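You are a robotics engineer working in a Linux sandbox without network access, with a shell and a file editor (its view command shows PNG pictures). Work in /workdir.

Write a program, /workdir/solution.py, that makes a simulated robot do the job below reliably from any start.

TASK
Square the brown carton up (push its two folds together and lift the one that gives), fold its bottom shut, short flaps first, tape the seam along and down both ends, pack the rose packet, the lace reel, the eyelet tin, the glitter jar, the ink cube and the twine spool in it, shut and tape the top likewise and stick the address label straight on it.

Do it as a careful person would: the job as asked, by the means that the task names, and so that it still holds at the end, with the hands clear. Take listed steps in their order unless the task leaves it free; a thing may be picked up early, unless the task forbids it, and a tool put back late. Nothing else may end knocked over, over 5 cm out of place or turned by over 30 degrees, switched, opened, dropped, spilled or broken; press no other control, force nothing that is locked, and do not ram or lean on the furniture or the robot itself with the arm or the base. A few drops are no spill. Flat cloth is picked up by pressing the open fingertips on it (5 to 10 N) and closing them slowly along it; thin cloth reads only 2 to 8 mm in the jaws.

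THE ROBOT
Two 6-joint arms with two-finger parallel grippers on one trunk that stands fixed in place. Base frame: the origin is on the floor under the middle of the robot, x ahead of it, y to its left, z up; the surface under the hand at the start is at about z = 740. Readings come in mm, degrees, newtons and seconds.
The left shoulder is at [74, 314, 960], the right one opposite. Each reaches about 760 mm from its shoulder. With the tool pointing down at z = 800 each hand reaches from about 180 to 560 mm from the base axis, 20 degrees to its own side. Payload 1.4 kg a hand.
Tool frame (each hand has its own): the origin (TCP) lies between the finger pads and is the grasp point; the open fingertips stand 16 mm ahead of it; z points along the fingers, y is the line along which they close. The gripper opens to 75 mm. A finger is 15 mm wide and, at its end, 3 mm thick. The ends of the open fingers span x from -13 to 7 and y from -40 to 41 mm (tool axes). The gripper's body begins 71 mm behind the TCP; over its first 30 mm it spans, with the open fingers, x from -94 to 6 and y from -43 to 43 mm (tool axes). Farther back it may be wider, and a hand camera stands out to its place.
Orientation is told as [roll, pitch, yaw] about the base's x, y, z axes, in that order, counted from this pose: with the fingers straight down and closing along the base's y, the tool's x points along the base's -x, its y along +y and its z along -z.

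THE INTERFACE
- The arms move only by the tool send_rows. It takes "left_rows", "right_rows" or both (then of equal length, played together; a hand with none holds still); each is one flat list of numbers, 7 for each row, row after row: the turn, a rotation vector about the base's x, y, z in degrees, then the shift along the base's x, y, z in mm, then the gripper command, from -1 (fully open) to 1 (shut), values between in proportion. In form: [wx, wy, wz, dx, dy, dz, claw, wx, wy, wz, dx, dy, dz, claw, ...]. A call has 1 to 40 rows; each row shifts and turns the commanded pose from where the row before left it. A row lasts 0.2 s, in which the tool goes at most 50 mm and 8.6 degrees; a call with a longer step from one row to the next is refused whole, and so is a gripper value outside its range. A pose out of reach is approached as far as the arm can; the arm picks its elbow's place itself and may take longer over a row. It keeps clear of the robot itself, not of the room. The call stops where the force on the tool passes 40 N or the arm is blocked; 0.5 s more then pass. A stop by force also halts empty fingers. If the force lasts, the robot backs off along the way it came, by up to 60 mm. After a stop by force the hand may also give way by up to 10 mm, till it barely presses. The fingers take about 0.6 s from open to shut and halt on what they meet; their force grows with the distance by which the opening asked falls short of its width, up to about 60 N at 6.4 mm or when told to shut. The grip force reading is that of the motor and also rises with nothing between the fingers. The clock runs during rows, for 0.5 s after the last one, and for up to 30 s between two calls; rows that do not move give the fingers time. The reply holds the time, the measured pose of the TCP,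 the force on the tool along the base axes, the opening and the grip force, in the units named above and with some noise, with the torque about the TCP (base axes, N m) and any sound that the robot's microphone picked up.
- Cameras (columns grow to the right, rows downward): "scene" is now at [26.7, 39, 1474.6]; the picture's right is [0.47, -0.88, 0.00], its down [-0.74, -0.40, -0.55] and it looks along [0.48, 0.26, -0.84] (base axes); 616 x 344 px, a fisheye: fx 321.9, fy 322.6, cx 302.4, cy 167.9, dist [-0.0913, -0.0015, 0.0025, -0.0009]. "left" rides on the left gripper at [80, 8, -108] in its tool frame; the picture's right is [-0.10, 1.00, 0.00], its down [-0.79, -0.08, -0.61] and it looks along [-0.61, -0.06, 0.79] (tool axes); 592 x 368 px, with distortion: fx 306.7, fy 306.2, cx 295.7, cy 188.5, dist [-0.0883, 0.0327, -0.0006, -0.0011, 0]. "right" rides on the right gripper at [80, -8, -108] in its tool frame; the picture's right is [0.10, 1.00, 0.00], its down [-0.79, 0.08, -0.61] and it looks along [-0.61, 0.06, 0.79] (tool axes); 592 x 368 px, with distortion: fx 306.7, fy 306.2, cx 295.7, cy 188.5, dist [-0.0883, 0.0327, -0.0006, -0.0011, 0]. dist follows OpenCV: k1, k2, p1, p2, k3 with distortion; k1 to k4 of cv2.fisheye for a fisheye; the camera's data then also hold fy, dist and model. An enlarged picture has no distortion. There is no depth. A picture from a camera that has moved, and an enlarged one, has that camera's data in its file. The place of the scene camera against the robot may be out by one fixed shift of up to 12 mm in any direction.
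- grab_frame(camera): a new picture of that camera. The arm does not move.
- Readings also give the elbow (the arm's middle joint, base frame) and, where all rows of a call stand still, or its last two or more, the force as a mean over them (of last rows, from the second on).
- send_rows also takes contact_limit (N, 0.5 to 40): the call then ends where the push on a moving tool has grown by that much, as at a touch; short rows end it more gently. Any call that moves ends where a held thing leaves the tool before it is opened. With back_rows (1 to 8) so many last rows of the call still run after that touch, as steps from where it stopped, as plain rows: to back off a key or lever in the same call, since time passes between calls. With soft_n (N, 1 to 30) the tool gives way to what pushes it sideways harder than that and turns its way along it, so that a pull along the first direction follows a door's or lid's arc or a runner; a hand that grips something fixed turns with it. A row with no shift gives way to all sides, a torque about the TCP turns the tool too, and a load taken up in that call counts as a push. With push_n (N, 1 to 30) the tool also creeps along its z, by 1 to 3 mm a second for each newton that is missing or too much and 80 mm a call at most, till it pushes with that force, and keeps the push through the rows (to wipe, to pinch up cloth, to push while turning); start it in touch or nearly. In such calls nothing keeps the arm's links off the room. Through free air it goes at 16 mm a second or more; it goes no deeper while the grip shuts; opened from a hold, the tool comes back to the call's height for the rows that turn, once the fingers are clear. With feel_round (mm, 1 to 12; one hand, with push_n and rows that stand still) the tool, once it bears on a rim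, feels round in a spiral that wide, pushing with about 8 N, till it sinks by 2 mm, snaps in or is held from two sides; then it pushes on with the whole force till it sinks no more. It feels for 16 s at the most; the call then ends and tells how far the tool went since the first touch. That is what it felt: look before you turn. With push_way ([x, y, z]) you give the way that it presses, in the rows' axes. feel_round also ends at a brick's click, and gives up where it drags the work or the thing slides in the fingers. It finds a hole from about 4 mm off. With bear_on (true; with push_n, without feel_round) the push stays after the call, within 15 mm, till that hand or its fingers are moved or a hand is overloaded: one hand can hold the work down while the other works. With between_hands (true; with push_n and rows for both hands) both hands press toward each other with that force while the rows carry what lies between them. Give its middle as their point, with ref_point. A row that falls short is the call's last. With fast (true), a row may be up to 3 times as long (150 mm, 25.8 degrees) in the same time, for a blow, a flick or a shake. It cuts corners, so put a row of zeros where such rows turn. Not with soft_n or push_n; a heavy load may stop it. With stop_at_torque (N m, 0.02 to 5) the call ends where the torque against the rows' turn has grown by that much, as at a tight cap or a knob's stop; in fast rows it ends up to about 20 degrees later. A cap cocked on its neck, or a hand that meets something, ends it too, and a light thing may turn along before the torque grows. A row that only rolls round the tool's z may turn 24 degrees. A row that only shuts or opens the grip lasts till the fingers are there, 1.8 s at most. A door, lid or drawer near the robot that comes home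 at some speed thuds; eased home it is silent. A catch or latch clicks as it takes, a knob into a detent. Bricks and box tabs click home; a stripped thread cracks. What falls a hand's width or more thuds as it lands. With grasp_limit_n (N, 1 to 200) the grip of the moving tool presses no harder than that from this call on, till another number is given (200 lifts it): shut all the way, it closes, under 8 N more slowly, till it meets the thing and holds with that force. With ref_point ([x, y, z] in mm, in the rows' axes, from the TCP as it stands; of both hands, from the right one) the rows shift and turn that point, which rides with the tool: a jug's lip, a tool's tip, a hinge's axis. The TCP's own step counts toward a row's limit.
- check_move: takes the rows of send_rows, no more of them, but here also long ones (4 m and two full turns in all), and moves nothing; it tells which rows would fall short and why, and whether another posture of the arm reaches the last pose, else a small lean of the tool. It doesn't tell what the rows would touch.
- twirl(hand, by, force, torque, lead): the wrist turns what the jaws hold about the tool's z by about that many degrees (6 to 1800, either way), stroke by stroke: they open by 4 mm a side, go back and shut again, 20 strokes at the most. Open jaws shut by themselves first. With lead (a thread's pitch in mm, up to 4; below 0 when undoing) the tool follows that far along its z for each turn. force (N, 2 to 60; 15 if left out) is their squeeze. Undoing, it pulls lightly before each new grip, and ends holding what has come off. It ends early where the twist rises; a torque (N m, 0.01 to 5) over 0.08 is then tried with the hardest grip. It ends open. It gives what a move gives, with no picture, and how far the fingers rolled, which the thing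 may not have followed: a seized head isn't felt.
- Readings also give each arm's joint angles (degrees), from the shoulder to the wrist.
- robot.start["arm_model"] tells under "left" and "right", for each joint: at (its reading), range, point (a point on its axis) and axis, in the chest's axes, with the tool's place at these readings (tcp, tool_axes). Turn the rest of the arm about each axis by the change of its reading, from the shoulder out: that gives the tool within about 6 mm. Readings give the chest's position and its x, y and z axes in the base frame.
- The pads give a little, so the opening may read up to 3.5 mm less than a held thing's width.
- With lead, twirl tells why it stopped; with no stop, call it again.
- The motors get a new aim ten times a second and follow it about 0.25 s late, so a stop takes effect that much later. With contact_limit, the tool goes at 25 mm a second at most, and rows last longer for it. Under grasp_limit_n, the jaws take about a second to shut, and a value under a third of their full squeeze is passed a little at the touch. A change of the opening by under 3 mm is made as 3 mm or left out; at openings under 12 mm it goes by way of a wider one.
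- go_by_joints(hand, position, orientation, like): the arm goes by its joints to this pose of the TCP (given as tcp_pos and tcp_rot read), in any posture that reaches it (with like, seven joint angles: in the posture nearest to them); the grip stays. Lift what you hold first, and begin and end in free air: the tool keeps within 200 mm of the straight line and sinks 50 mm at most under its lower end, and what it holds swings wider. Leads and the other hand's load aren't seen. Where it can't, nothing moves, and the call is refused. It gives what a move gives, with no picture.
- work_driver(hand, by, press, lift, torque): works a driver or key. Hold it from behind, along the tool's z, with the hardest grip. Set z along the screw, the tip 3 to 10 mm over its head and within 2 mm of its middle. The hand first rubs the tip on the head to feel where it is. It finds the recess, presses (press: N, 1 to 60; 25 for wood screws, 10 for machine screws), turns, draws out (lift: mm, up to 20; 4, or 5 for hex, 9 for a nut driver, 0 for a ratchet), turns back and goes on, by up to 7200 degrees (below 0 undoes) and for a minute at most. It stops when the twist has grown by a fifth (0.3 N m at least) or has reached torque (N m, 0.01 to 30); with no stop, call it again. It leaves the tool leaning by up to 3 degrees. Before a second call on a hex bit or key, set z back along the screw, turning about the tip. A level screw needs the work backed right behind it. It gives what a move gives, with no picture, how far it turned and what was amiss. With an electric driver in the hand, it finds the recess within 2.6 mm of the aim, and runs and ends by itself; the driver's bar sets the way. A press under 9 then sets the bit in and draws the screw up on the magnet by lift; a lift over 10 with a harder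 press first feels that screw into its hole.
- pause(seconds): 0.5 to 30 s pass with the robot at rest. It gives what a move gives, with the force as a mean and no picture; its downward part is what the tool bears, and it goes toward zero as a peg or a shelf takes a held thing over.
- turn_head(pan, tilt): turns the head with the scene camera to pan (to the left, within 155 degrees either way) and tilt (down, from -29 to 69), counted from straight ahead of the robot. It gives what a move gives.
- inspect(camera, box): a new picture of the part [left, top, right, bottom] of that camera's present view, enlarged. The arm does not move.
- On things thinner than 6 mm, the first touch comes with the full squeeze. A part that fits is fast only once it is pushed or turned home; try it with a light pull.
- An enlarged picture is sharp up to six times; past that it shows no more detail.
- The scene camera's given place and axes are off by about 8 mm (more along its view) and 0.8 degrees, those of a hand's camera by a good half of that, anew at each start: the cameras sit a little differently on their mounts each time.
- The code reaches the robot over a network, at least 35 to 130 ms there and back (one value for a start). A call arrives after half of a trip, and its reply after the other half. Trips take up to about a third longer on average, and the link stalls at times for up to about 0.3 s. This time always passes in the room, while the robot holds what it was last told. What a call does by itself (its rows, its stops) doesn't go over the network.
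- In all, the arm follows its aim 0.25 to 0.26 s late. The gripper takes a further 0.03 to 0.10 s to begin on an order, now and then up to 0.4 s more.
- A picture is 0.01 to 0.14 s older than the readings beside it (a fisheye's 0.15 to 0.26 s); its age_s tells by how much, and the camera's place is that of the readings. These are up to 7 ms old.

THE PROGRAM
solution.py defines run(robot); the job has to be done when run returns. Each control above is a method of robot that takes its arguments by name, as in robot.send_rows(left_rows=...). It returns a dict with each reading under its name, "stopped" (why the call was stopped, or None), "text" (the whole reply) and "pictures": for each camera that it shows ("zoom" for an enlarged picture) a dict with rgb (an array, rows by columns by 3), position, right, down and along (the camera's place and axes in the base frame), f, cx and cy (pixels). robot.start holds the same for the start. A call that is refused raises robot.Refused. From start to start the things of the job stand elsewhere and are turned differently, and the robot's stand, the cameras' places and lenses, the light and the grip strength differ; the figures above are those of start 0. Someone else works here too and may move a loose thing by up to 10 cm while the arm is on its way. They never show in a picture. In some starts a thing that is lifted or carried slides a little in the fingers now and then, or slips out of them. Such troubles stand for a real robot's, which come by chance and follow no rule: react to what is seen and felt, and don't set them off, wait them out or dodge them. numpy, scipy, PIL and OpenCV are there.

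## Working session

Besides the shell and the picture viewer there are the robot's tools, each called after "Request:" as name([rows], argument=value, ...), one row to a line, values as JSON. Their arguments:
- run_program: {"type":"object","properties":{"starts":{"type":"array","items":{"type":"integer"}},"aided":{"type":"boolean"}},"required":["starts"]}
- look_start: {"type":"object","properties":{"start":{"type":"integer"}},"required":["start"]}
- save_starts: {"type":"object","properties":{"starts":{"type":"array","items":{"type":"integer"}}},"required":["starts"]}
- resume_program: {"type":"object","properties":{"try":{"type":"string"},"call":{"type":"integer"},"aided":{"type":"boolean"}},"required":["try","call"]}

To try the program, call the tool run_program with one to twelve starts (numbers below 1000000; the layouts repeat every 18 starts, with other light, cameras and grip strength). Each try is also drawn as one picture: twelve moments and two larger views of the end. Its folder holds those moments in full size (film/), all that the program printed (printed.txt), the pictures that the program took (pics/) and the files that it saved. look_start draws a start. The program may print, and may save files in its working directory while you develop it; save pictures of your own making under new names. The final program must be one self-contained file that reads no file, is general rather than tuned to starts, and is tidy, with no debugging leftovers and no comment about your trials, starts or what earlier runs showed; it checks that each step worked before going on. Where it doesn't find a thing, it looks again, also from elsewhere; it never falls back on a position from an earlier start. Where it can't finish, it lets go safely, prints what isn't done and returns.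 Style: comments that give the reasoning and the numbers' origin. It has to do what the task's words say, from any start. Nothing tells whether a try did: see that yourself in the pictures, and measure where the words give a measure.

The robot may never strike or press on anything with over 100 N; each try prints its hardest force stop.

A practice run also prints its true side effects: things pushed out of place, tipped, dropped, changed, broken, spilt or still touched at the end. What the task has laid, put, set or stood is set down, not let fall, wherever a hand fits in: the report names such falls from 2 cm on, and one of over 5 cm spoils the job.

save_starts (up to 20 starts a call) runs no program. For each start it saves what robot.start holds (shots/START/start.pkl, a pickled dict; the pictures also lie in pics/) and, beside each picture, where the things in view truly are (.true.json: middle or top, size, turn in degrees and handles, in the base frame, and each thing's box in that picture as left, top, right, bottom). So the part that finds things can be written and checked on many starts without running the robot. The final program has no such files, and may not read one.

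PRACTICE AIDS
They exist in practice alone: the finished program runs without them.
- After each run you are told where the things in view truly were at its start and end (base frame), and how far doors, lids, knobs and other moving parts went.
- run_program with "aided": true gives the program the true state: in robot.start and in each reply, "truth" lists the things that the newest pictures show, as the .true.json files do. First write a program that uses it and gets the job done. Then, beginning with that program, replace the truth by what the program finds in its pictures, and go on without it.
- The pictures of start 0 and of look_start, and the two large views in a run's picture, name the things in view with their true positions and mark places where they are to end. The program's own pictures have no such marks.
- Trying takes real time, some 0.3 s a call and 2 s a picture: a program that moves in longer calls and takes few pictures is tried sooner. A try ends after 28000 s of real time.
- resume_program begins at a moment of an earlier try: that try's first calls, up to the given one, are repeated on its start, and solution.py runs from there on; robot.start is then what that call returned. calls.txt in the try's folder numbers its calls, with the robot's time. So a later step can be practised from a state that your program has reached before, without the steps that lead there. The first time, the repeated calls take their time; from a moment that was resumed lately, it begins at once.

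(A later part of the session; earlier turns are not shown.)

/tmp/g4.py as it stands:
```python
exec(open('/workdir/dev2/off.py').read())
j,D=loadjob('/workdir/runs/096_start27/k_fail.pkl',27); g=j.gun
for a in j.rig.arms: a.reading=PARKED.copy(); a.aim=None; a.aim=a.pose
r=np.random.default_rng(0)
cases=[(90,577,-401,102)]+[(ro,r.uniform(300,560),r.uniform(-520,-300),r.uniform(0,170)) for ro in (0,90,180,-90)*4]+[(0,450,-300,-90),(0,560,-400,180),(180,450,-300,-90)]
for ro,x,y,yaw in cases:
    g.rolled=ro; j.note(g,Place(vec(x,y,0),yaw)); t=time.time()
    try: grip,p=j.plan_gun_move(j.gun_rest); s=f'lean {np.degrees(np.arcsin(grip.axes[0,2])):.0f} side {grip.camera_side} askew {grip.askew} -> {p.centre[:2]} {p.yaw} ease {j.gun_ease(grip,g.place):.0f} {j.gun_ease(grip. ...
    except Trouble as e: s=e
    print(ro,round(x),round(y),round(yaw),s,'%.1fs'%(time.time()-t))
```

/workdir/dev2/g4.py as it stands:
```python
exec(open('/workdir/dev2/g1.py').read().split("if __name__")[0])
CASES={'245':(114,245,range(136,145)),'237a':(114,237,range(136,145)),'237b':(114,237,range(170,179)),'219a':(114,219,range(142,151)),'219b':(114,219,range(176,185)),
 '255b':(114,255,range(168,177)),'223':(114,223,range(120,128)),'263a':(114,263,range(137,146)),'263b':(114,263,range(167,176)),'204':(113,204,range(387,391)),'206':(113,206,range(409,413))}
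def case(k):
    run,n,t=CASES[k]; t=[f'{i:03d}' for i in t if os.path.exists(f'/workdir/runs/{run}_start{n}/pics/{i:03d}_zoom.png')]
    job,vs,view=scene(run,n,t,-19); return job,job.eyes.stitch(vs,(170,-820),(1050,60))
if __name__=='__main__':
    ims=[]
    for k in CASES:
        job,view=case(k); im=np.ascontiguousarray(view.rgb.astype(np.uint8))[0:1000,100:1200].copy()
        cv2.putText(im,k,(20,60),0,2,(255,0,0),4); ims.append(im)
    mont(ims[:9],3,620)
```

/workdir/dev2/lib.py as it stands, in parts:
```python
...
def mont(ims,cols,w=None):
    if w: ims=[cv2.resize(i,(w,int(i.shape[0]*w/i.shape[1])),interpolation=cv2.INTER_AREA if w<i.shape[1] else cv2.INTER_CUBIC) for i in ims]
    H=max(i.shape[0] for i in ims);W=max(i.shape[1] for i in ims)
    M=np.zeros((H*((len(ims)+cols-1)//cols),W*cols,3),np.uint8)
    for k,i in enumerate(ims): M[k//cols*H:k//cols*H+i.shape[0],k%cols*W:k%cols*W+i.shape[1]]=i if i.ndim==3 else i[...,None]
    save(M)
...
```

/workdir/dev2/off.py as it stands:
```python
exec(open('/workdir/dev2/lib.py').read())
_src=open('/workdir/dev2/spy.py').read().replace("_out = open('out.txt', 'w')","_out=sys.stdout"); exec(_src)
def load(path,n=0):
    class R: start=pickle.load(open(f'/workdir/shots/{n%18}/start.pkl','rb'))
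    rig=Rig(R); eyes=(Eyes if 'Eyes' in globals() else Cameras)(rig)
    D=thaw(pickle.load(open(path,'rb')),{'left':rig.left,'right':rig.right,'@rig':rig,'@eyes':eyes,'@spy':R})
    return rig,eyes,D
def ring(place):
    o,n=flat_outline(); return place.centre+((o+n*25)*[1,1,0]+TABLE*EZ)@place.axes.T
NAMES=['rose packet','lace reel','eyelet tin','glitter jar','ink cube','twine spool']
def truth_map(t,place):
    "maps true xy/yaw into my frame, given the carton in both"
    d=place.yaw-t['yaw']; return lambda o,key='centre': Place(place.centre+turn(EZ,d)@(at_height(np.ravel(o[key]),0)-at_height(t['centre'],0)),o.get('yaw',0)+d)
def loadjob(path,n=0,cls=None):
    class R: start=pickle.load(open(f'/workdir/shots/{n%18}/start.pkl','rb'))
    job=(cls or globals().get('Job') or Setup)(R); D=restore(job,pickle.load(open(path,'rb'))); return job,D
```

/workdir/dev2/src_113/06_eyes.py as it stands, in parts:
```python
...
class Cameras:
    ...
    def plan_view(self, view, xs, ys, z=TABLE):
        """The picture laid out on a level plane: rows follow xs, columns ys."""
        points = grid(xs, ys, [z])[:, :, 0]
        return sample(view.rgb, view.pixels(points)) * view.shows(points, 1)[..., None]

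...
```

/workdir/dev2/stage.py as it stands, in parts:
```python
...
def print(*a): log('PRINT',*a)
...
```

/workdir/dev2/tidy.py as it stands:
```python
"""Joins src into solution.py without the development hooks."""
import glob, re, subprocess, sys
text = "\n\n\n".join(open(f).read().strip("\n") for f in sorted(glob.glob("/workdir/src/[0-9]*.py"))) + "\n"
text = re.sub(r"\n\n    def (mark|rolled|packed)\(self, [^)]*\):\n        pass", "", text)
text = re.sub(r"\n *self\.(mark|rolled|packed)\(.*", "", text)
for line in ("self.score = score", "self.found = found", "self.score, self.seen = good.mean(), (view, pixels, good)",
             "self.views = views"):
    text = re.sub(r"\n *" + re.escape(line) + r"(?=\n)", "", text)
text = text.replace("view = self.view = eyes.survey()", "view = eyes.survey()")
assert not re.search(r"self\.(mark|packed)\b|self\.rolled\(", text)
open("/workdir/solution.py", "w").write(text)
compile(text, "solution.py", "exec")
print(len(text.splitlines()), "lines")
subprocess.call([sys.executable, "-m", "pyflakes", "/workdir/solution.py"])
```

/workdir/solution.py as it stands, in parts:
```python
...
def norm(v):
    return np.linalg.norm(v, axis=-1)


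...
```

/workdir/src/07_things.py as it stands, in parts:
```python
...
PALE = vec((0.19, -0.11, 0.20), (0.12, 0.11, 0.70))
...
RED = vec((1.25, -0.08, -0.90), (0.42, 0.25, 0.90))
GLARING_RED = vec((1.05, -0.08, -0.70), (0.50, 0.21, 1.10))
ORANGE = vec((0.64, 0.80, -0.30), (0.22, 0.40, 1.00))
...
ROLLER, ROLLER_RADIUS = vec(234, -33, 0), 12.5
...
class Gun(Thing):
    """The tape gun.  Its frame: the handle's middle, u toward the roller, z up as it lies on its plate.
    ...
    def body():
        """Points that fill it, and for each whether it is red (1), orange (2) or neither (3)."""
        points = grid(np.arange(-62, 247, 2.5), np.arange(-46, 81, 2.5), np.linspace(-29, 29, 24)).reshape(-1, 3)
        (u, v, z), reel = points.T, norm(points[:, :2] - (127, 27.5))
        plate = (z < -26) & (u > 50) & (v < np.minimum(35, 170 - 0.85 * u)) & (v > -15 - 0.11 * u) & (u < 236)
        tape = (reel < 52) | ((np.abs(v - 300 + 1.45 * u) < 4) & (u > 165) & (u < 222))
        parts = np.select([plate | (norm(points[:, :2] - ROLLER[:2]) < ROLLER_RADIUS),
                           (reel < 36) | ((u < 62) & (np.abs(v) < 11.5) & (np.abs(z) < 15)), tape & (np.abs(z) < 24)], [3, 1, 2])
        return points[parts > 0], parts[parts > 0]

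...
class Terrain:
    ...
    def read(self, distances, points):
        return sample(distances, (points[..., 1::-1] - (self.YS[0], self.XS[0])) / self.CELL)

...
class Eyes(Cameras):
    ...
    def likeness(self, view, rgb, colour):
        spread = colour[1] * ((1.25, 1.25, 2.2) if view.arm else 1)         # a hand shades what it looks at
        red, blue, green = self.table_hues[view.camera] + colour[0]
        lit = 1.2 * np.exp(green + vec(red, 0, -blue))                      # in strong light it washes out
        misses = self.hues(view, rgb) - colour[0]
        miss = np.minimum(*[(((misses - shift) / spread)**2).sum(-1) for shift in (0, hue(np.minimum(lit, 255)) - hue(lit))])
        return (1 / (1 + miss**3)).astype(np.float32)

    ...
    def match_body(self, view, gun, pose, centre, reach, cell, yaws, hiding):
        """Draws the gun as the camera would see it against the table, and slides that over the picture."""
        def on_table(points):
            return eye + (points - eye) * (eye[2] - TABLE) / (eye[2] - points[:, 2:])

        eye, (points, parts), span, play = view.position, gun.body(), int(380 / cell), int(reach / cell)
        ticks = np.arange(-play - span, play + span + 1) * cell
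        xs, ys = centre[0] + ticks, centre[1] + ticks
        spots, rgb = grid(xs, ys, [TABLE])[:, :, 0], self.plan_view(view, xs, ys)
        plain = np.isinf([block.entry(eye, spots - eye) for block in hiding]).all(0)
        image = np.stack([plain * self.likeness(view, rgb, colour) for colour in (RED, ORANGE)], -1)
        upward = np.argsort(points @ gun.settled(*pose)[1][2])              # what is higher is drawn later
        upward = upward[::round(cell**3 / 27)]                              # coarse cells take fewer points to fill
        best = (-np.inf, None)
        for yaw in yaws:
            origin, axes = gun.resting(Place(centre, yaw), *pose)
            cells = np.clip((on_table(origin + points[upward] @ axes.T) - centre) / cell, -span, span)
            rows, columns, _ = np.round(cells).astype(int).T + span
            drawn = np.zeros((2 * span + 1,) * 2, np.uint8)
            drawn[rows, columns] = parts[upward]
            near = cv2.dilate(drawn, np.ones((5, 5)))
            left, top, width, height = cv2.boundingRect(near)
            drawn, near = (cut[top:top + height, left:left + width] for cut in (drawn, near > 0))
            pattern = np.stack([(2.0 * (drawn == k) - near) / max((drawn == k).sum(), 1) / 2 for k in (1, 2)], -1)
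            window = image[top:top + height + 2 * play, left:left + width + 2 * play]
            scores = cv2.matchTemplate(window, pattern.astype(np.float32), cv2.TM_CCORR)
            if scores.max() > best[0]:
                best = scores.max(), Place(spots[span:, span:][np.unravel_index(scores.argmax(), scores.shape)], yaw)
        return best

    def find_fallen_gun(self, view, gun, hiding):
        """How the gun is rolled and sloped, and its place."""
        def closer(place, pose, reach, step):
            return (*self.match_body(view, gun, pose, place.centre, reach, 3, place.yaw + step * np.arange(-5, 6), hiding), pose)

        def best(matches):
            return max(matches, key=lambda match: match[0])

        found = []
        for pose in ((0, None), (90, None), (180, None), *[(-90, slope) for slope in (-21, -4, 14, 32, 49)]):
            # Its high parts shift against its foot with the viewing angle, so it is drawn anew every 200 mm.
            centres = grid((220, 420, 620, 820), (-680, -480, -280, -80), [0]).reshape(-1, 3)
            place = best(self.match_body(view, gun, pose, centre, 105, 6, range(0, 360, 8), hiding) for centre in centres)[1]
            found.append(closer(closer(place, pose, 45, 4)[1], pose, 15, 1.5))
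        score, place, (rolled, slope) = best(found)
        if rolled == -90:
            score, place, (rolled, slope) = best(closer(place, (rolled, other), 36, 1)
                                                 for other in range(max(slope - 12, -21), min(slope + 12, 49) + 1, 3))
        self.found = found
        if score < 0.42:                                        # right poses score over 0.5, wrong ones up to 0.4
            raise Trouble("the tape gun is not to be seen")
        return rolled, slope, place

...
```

View /tmp/a.png

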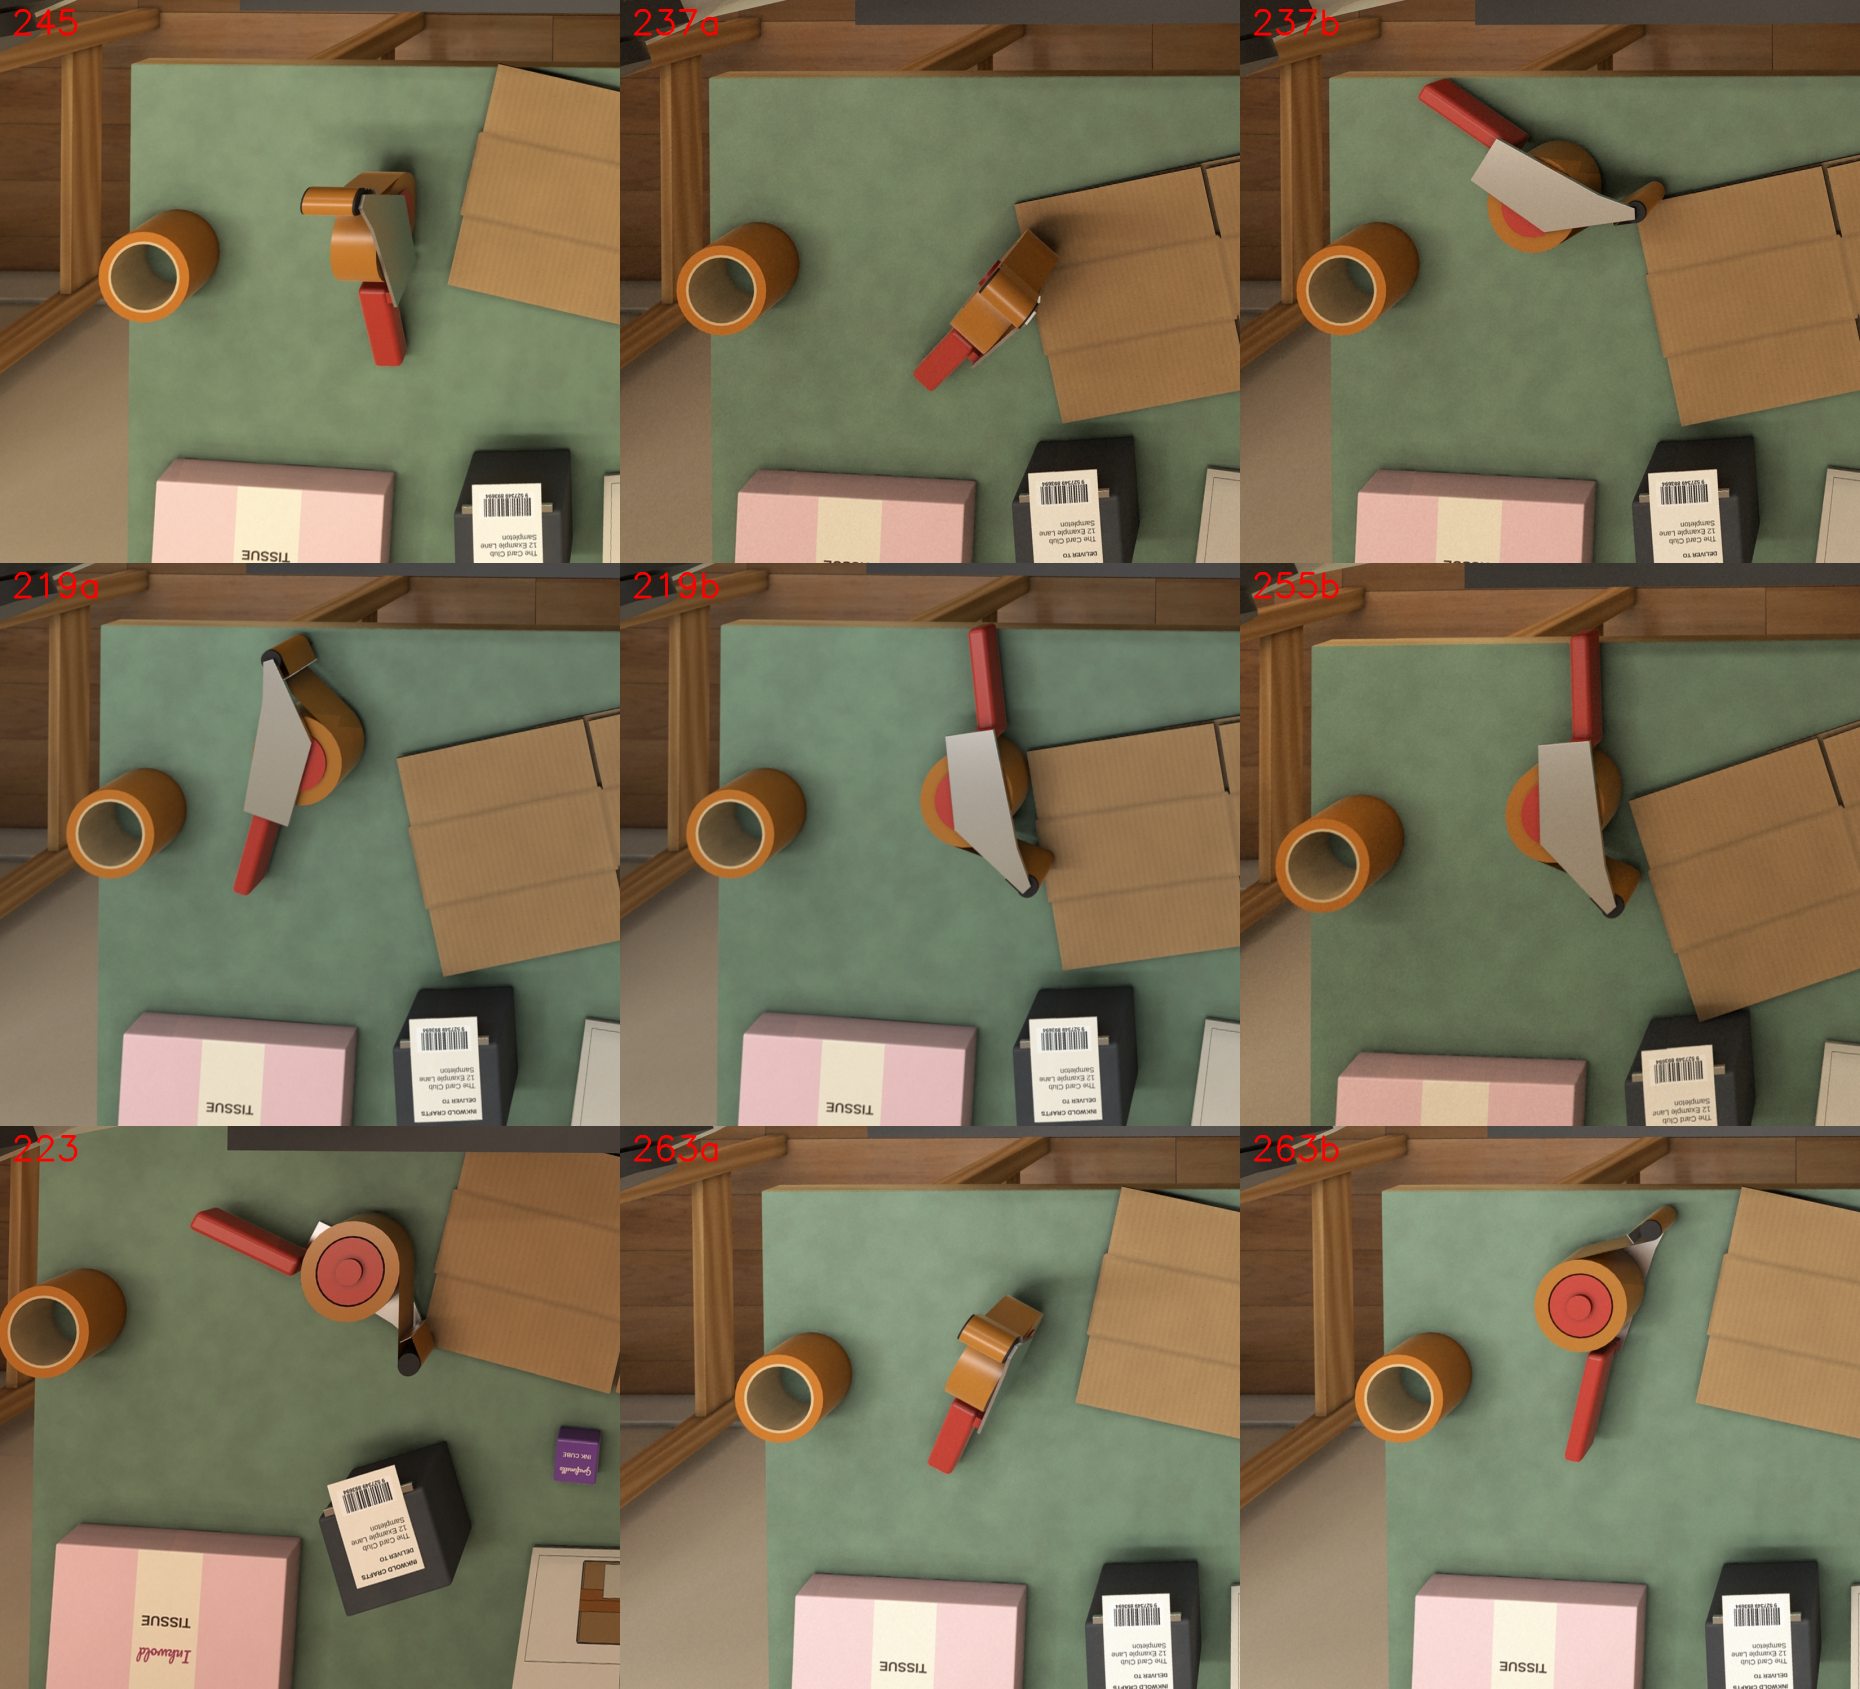

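```bash
cd /workdir; grep -n "def look_for" -A32 src/*.py | cut -d- -f3- | cut -c1-170; cat > dev2/g5.py <<'E'
exec(open('/workdir/dev2/g4.py').read().split("if __name__=='__main__':\n    ims")[0])
import pickle
ims=[]; keep={}
for k in ('245','237a','237b','219b','223','263a','204','206'):
    job,view=case(k); e=job.eyes
    xs,ys=np.arange(170,900,2),np.arange(-760,-100,2); rgb=e.plan_view(view,xs,ys)
    ims.append((np.dstack([e.likeness(view,rgb,RED),e.likeness(view,rgb,ORANGE),e.likeness(view,rgb,PALE)])*255).astype(np.uint8))
    keep[k]=(view,e.table_hues,{a:b for a,b in e.__dict__.items() if isinstance(b,(np.ndarray,float,int))})
mont(ims,4,450)
E
time timeout 100 python3 dev2/g5.py
```

```text
src/09_handling.py:70:    def look_for(self, thing, *arms):
        """Parks the arms (or those given) and finds a thing anew, near its old place and then anywhere."""
        self.rig.park(*arms)
        others = [block for name, blocks in self.rig.obstacles.items() if name not in (thing.name, "feeder", "back")
                  for block in blocks]
        near = [block.centre + vec(x, y, 0) for block in thing.blocks() for x in (-165, 165) for y in (-165, 165)]
        yaws = (thing.place.yaw - 20, thing.place.yaw + 20) if thing is self.gun else None
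        place = (self.eyes.find(self.eyes.take(around=near), thing, thing.place.centre, 130, yaws, taken=others)
                 or self.eyes.find(self.eyes.survey(), thing, vec(470, -100, 0), (290, 600), taken=others))
        if place is None:
            raise Trouble(f"the {thing.name} is not to be seen")
        self.note(thing, place)

    def find_fallen(self):
        for item in self.items:
            if item.fallen:
                self.look_for(item)

    def still_there(self, arm, thing):
        """Checks a thing's place with the hand's camera; False if it has been moved far."""
        old = thing.place
        yaws = (old.yaw - 12, old.yaw + 12) if thing.symmetry else None
        place = self.eyes.find(self.eyes.take(arm), thing, old.centre, 12, yaws)
        if place:
            self.note(thing, place if thing.symmetry else Place(place.centre, old.yaw))
        elif not thing.hard_to_see:
            # If the scene camera finds it unmoved, glare or shade is at fault, and that place will do.
            self.look_for(thing, arm)
            thing.hard_to_see = old.off(thing.place)[0] < 6
            return False
        thing.hard_to_see = False
        return True

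real	0m48.922s
user	0m44.724s
sys	0m5.374s
```

View /tmp/a.png

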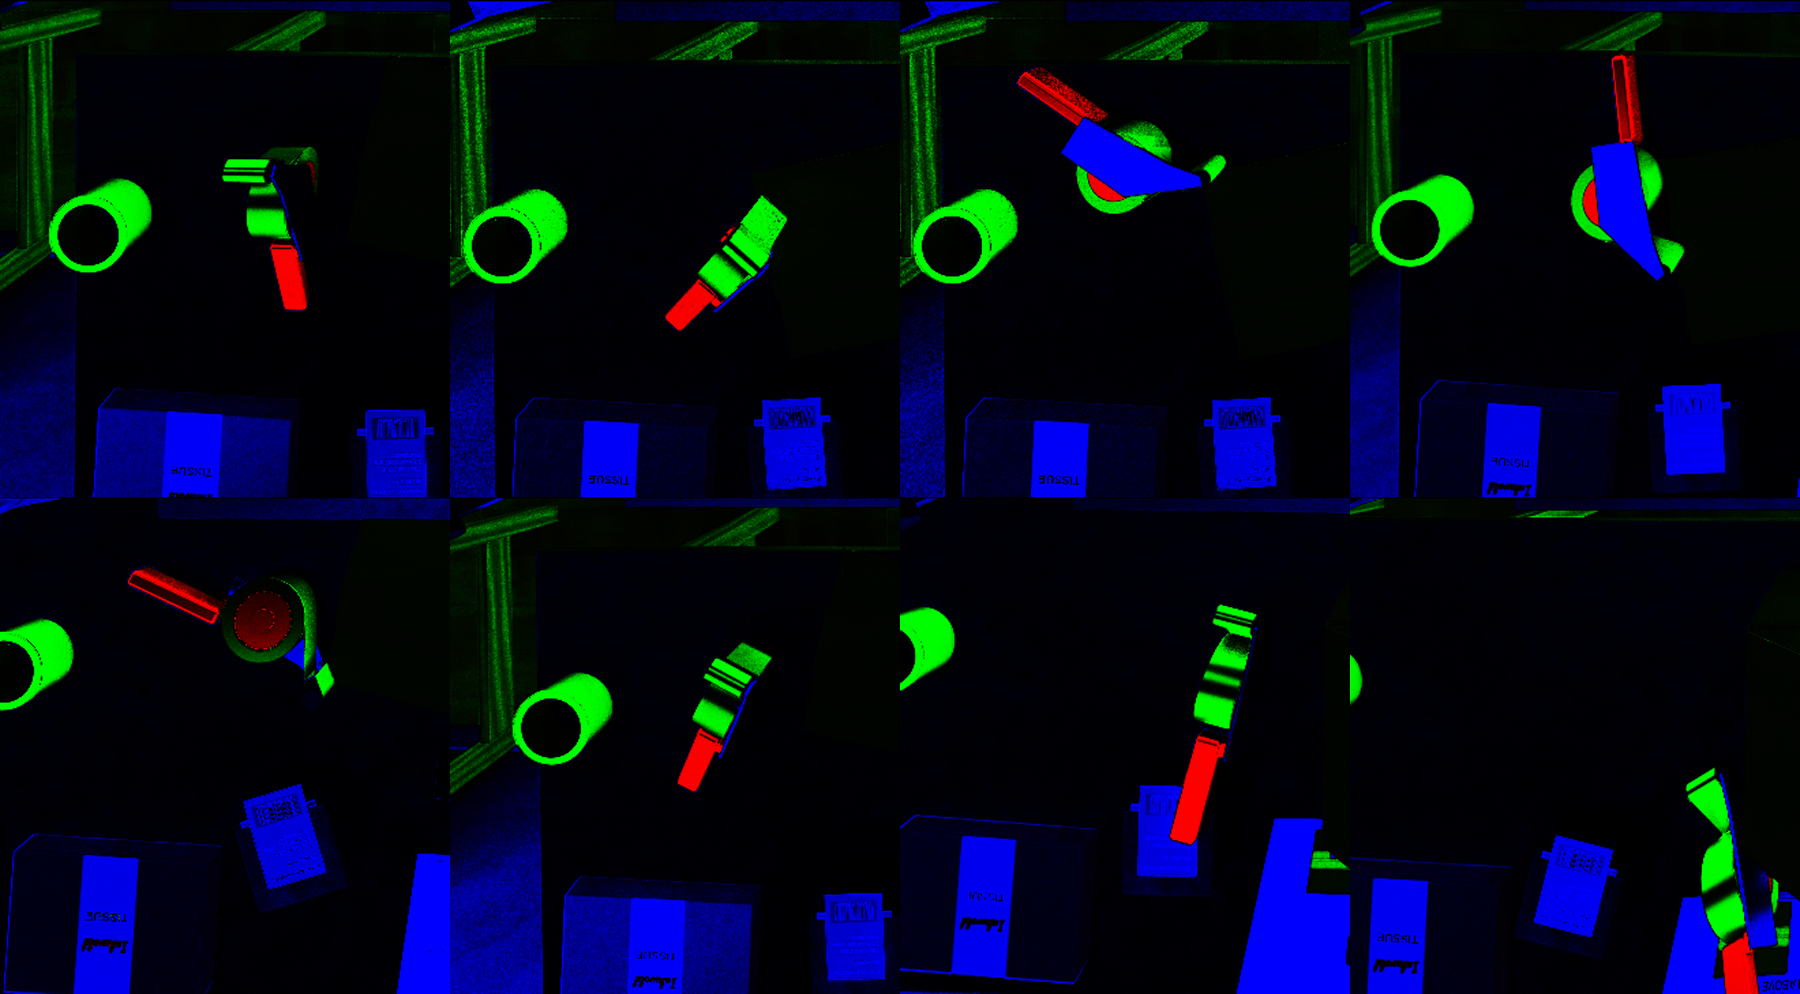

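```bash
cd /workdir; python3 - <<'E'
p='src/07_things.py'; s=open(p).read()
def sub(a,b):
    global s
    assert s.count(a)==1,a
    s=s.replace(a,b)
sub('''        parts = np.select([plate | (norm(points[:, :2] - ROLLER[:2]) < ROLLER_RADIUS),
                           (reel < 36) | ((u < 62) & (np.abs(v) < 11.5) & (np.abs(z) < 15)), tape & (np.abs(z) < 24)], [3, 1, 2])
''','''        roller, taped = norm(points[:, :2] - ROLLER[:2]) < ROLLER_RADIUS, np.abs(z) < 24
        handle = (u < 62) & (np.abs(v) < 11.5) & (np.abs(z) < 15)
        parts = np.select([plate, (reel < 36) | handle, (tape | roller) & taped, roller], [3, 1, 2, 3])
''')
sub('''        image = np.stack([plain * self.likeness(view, rgb, colour) for colour in (RED, ORANGE)], -1)
''','''        red, glaring, orange = (plain * self.likeness(view, rgb, colour) for colour in (RED, GLARING_RED, ORANGE))
        image = np.stack([np.maximum(red, glaring), orange], -1)
''')
sub("if score < 0.42:                                        # right poses score over 0.5, wrong ones up to 0.4","if score < 0.38:                                        # about two thirds of what it scores in plain view")
open(p,'w').write(s)
E
python3 dev2/tidy.py; python3 -c "
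import solution as s; print(s.Gun.body()[0].shape, s.run)"; grep -n "self.found\|self.mark\|self.rolled(\|open(" solution.py; wc -l solution.py; cp solution.py dev2/sol_115.py.txt
```

```text
2891 lines
(40648, 3) <function run at 0x7f2acd2d9580>
2891 solution.py
python3.13: No module named pyflakes
```

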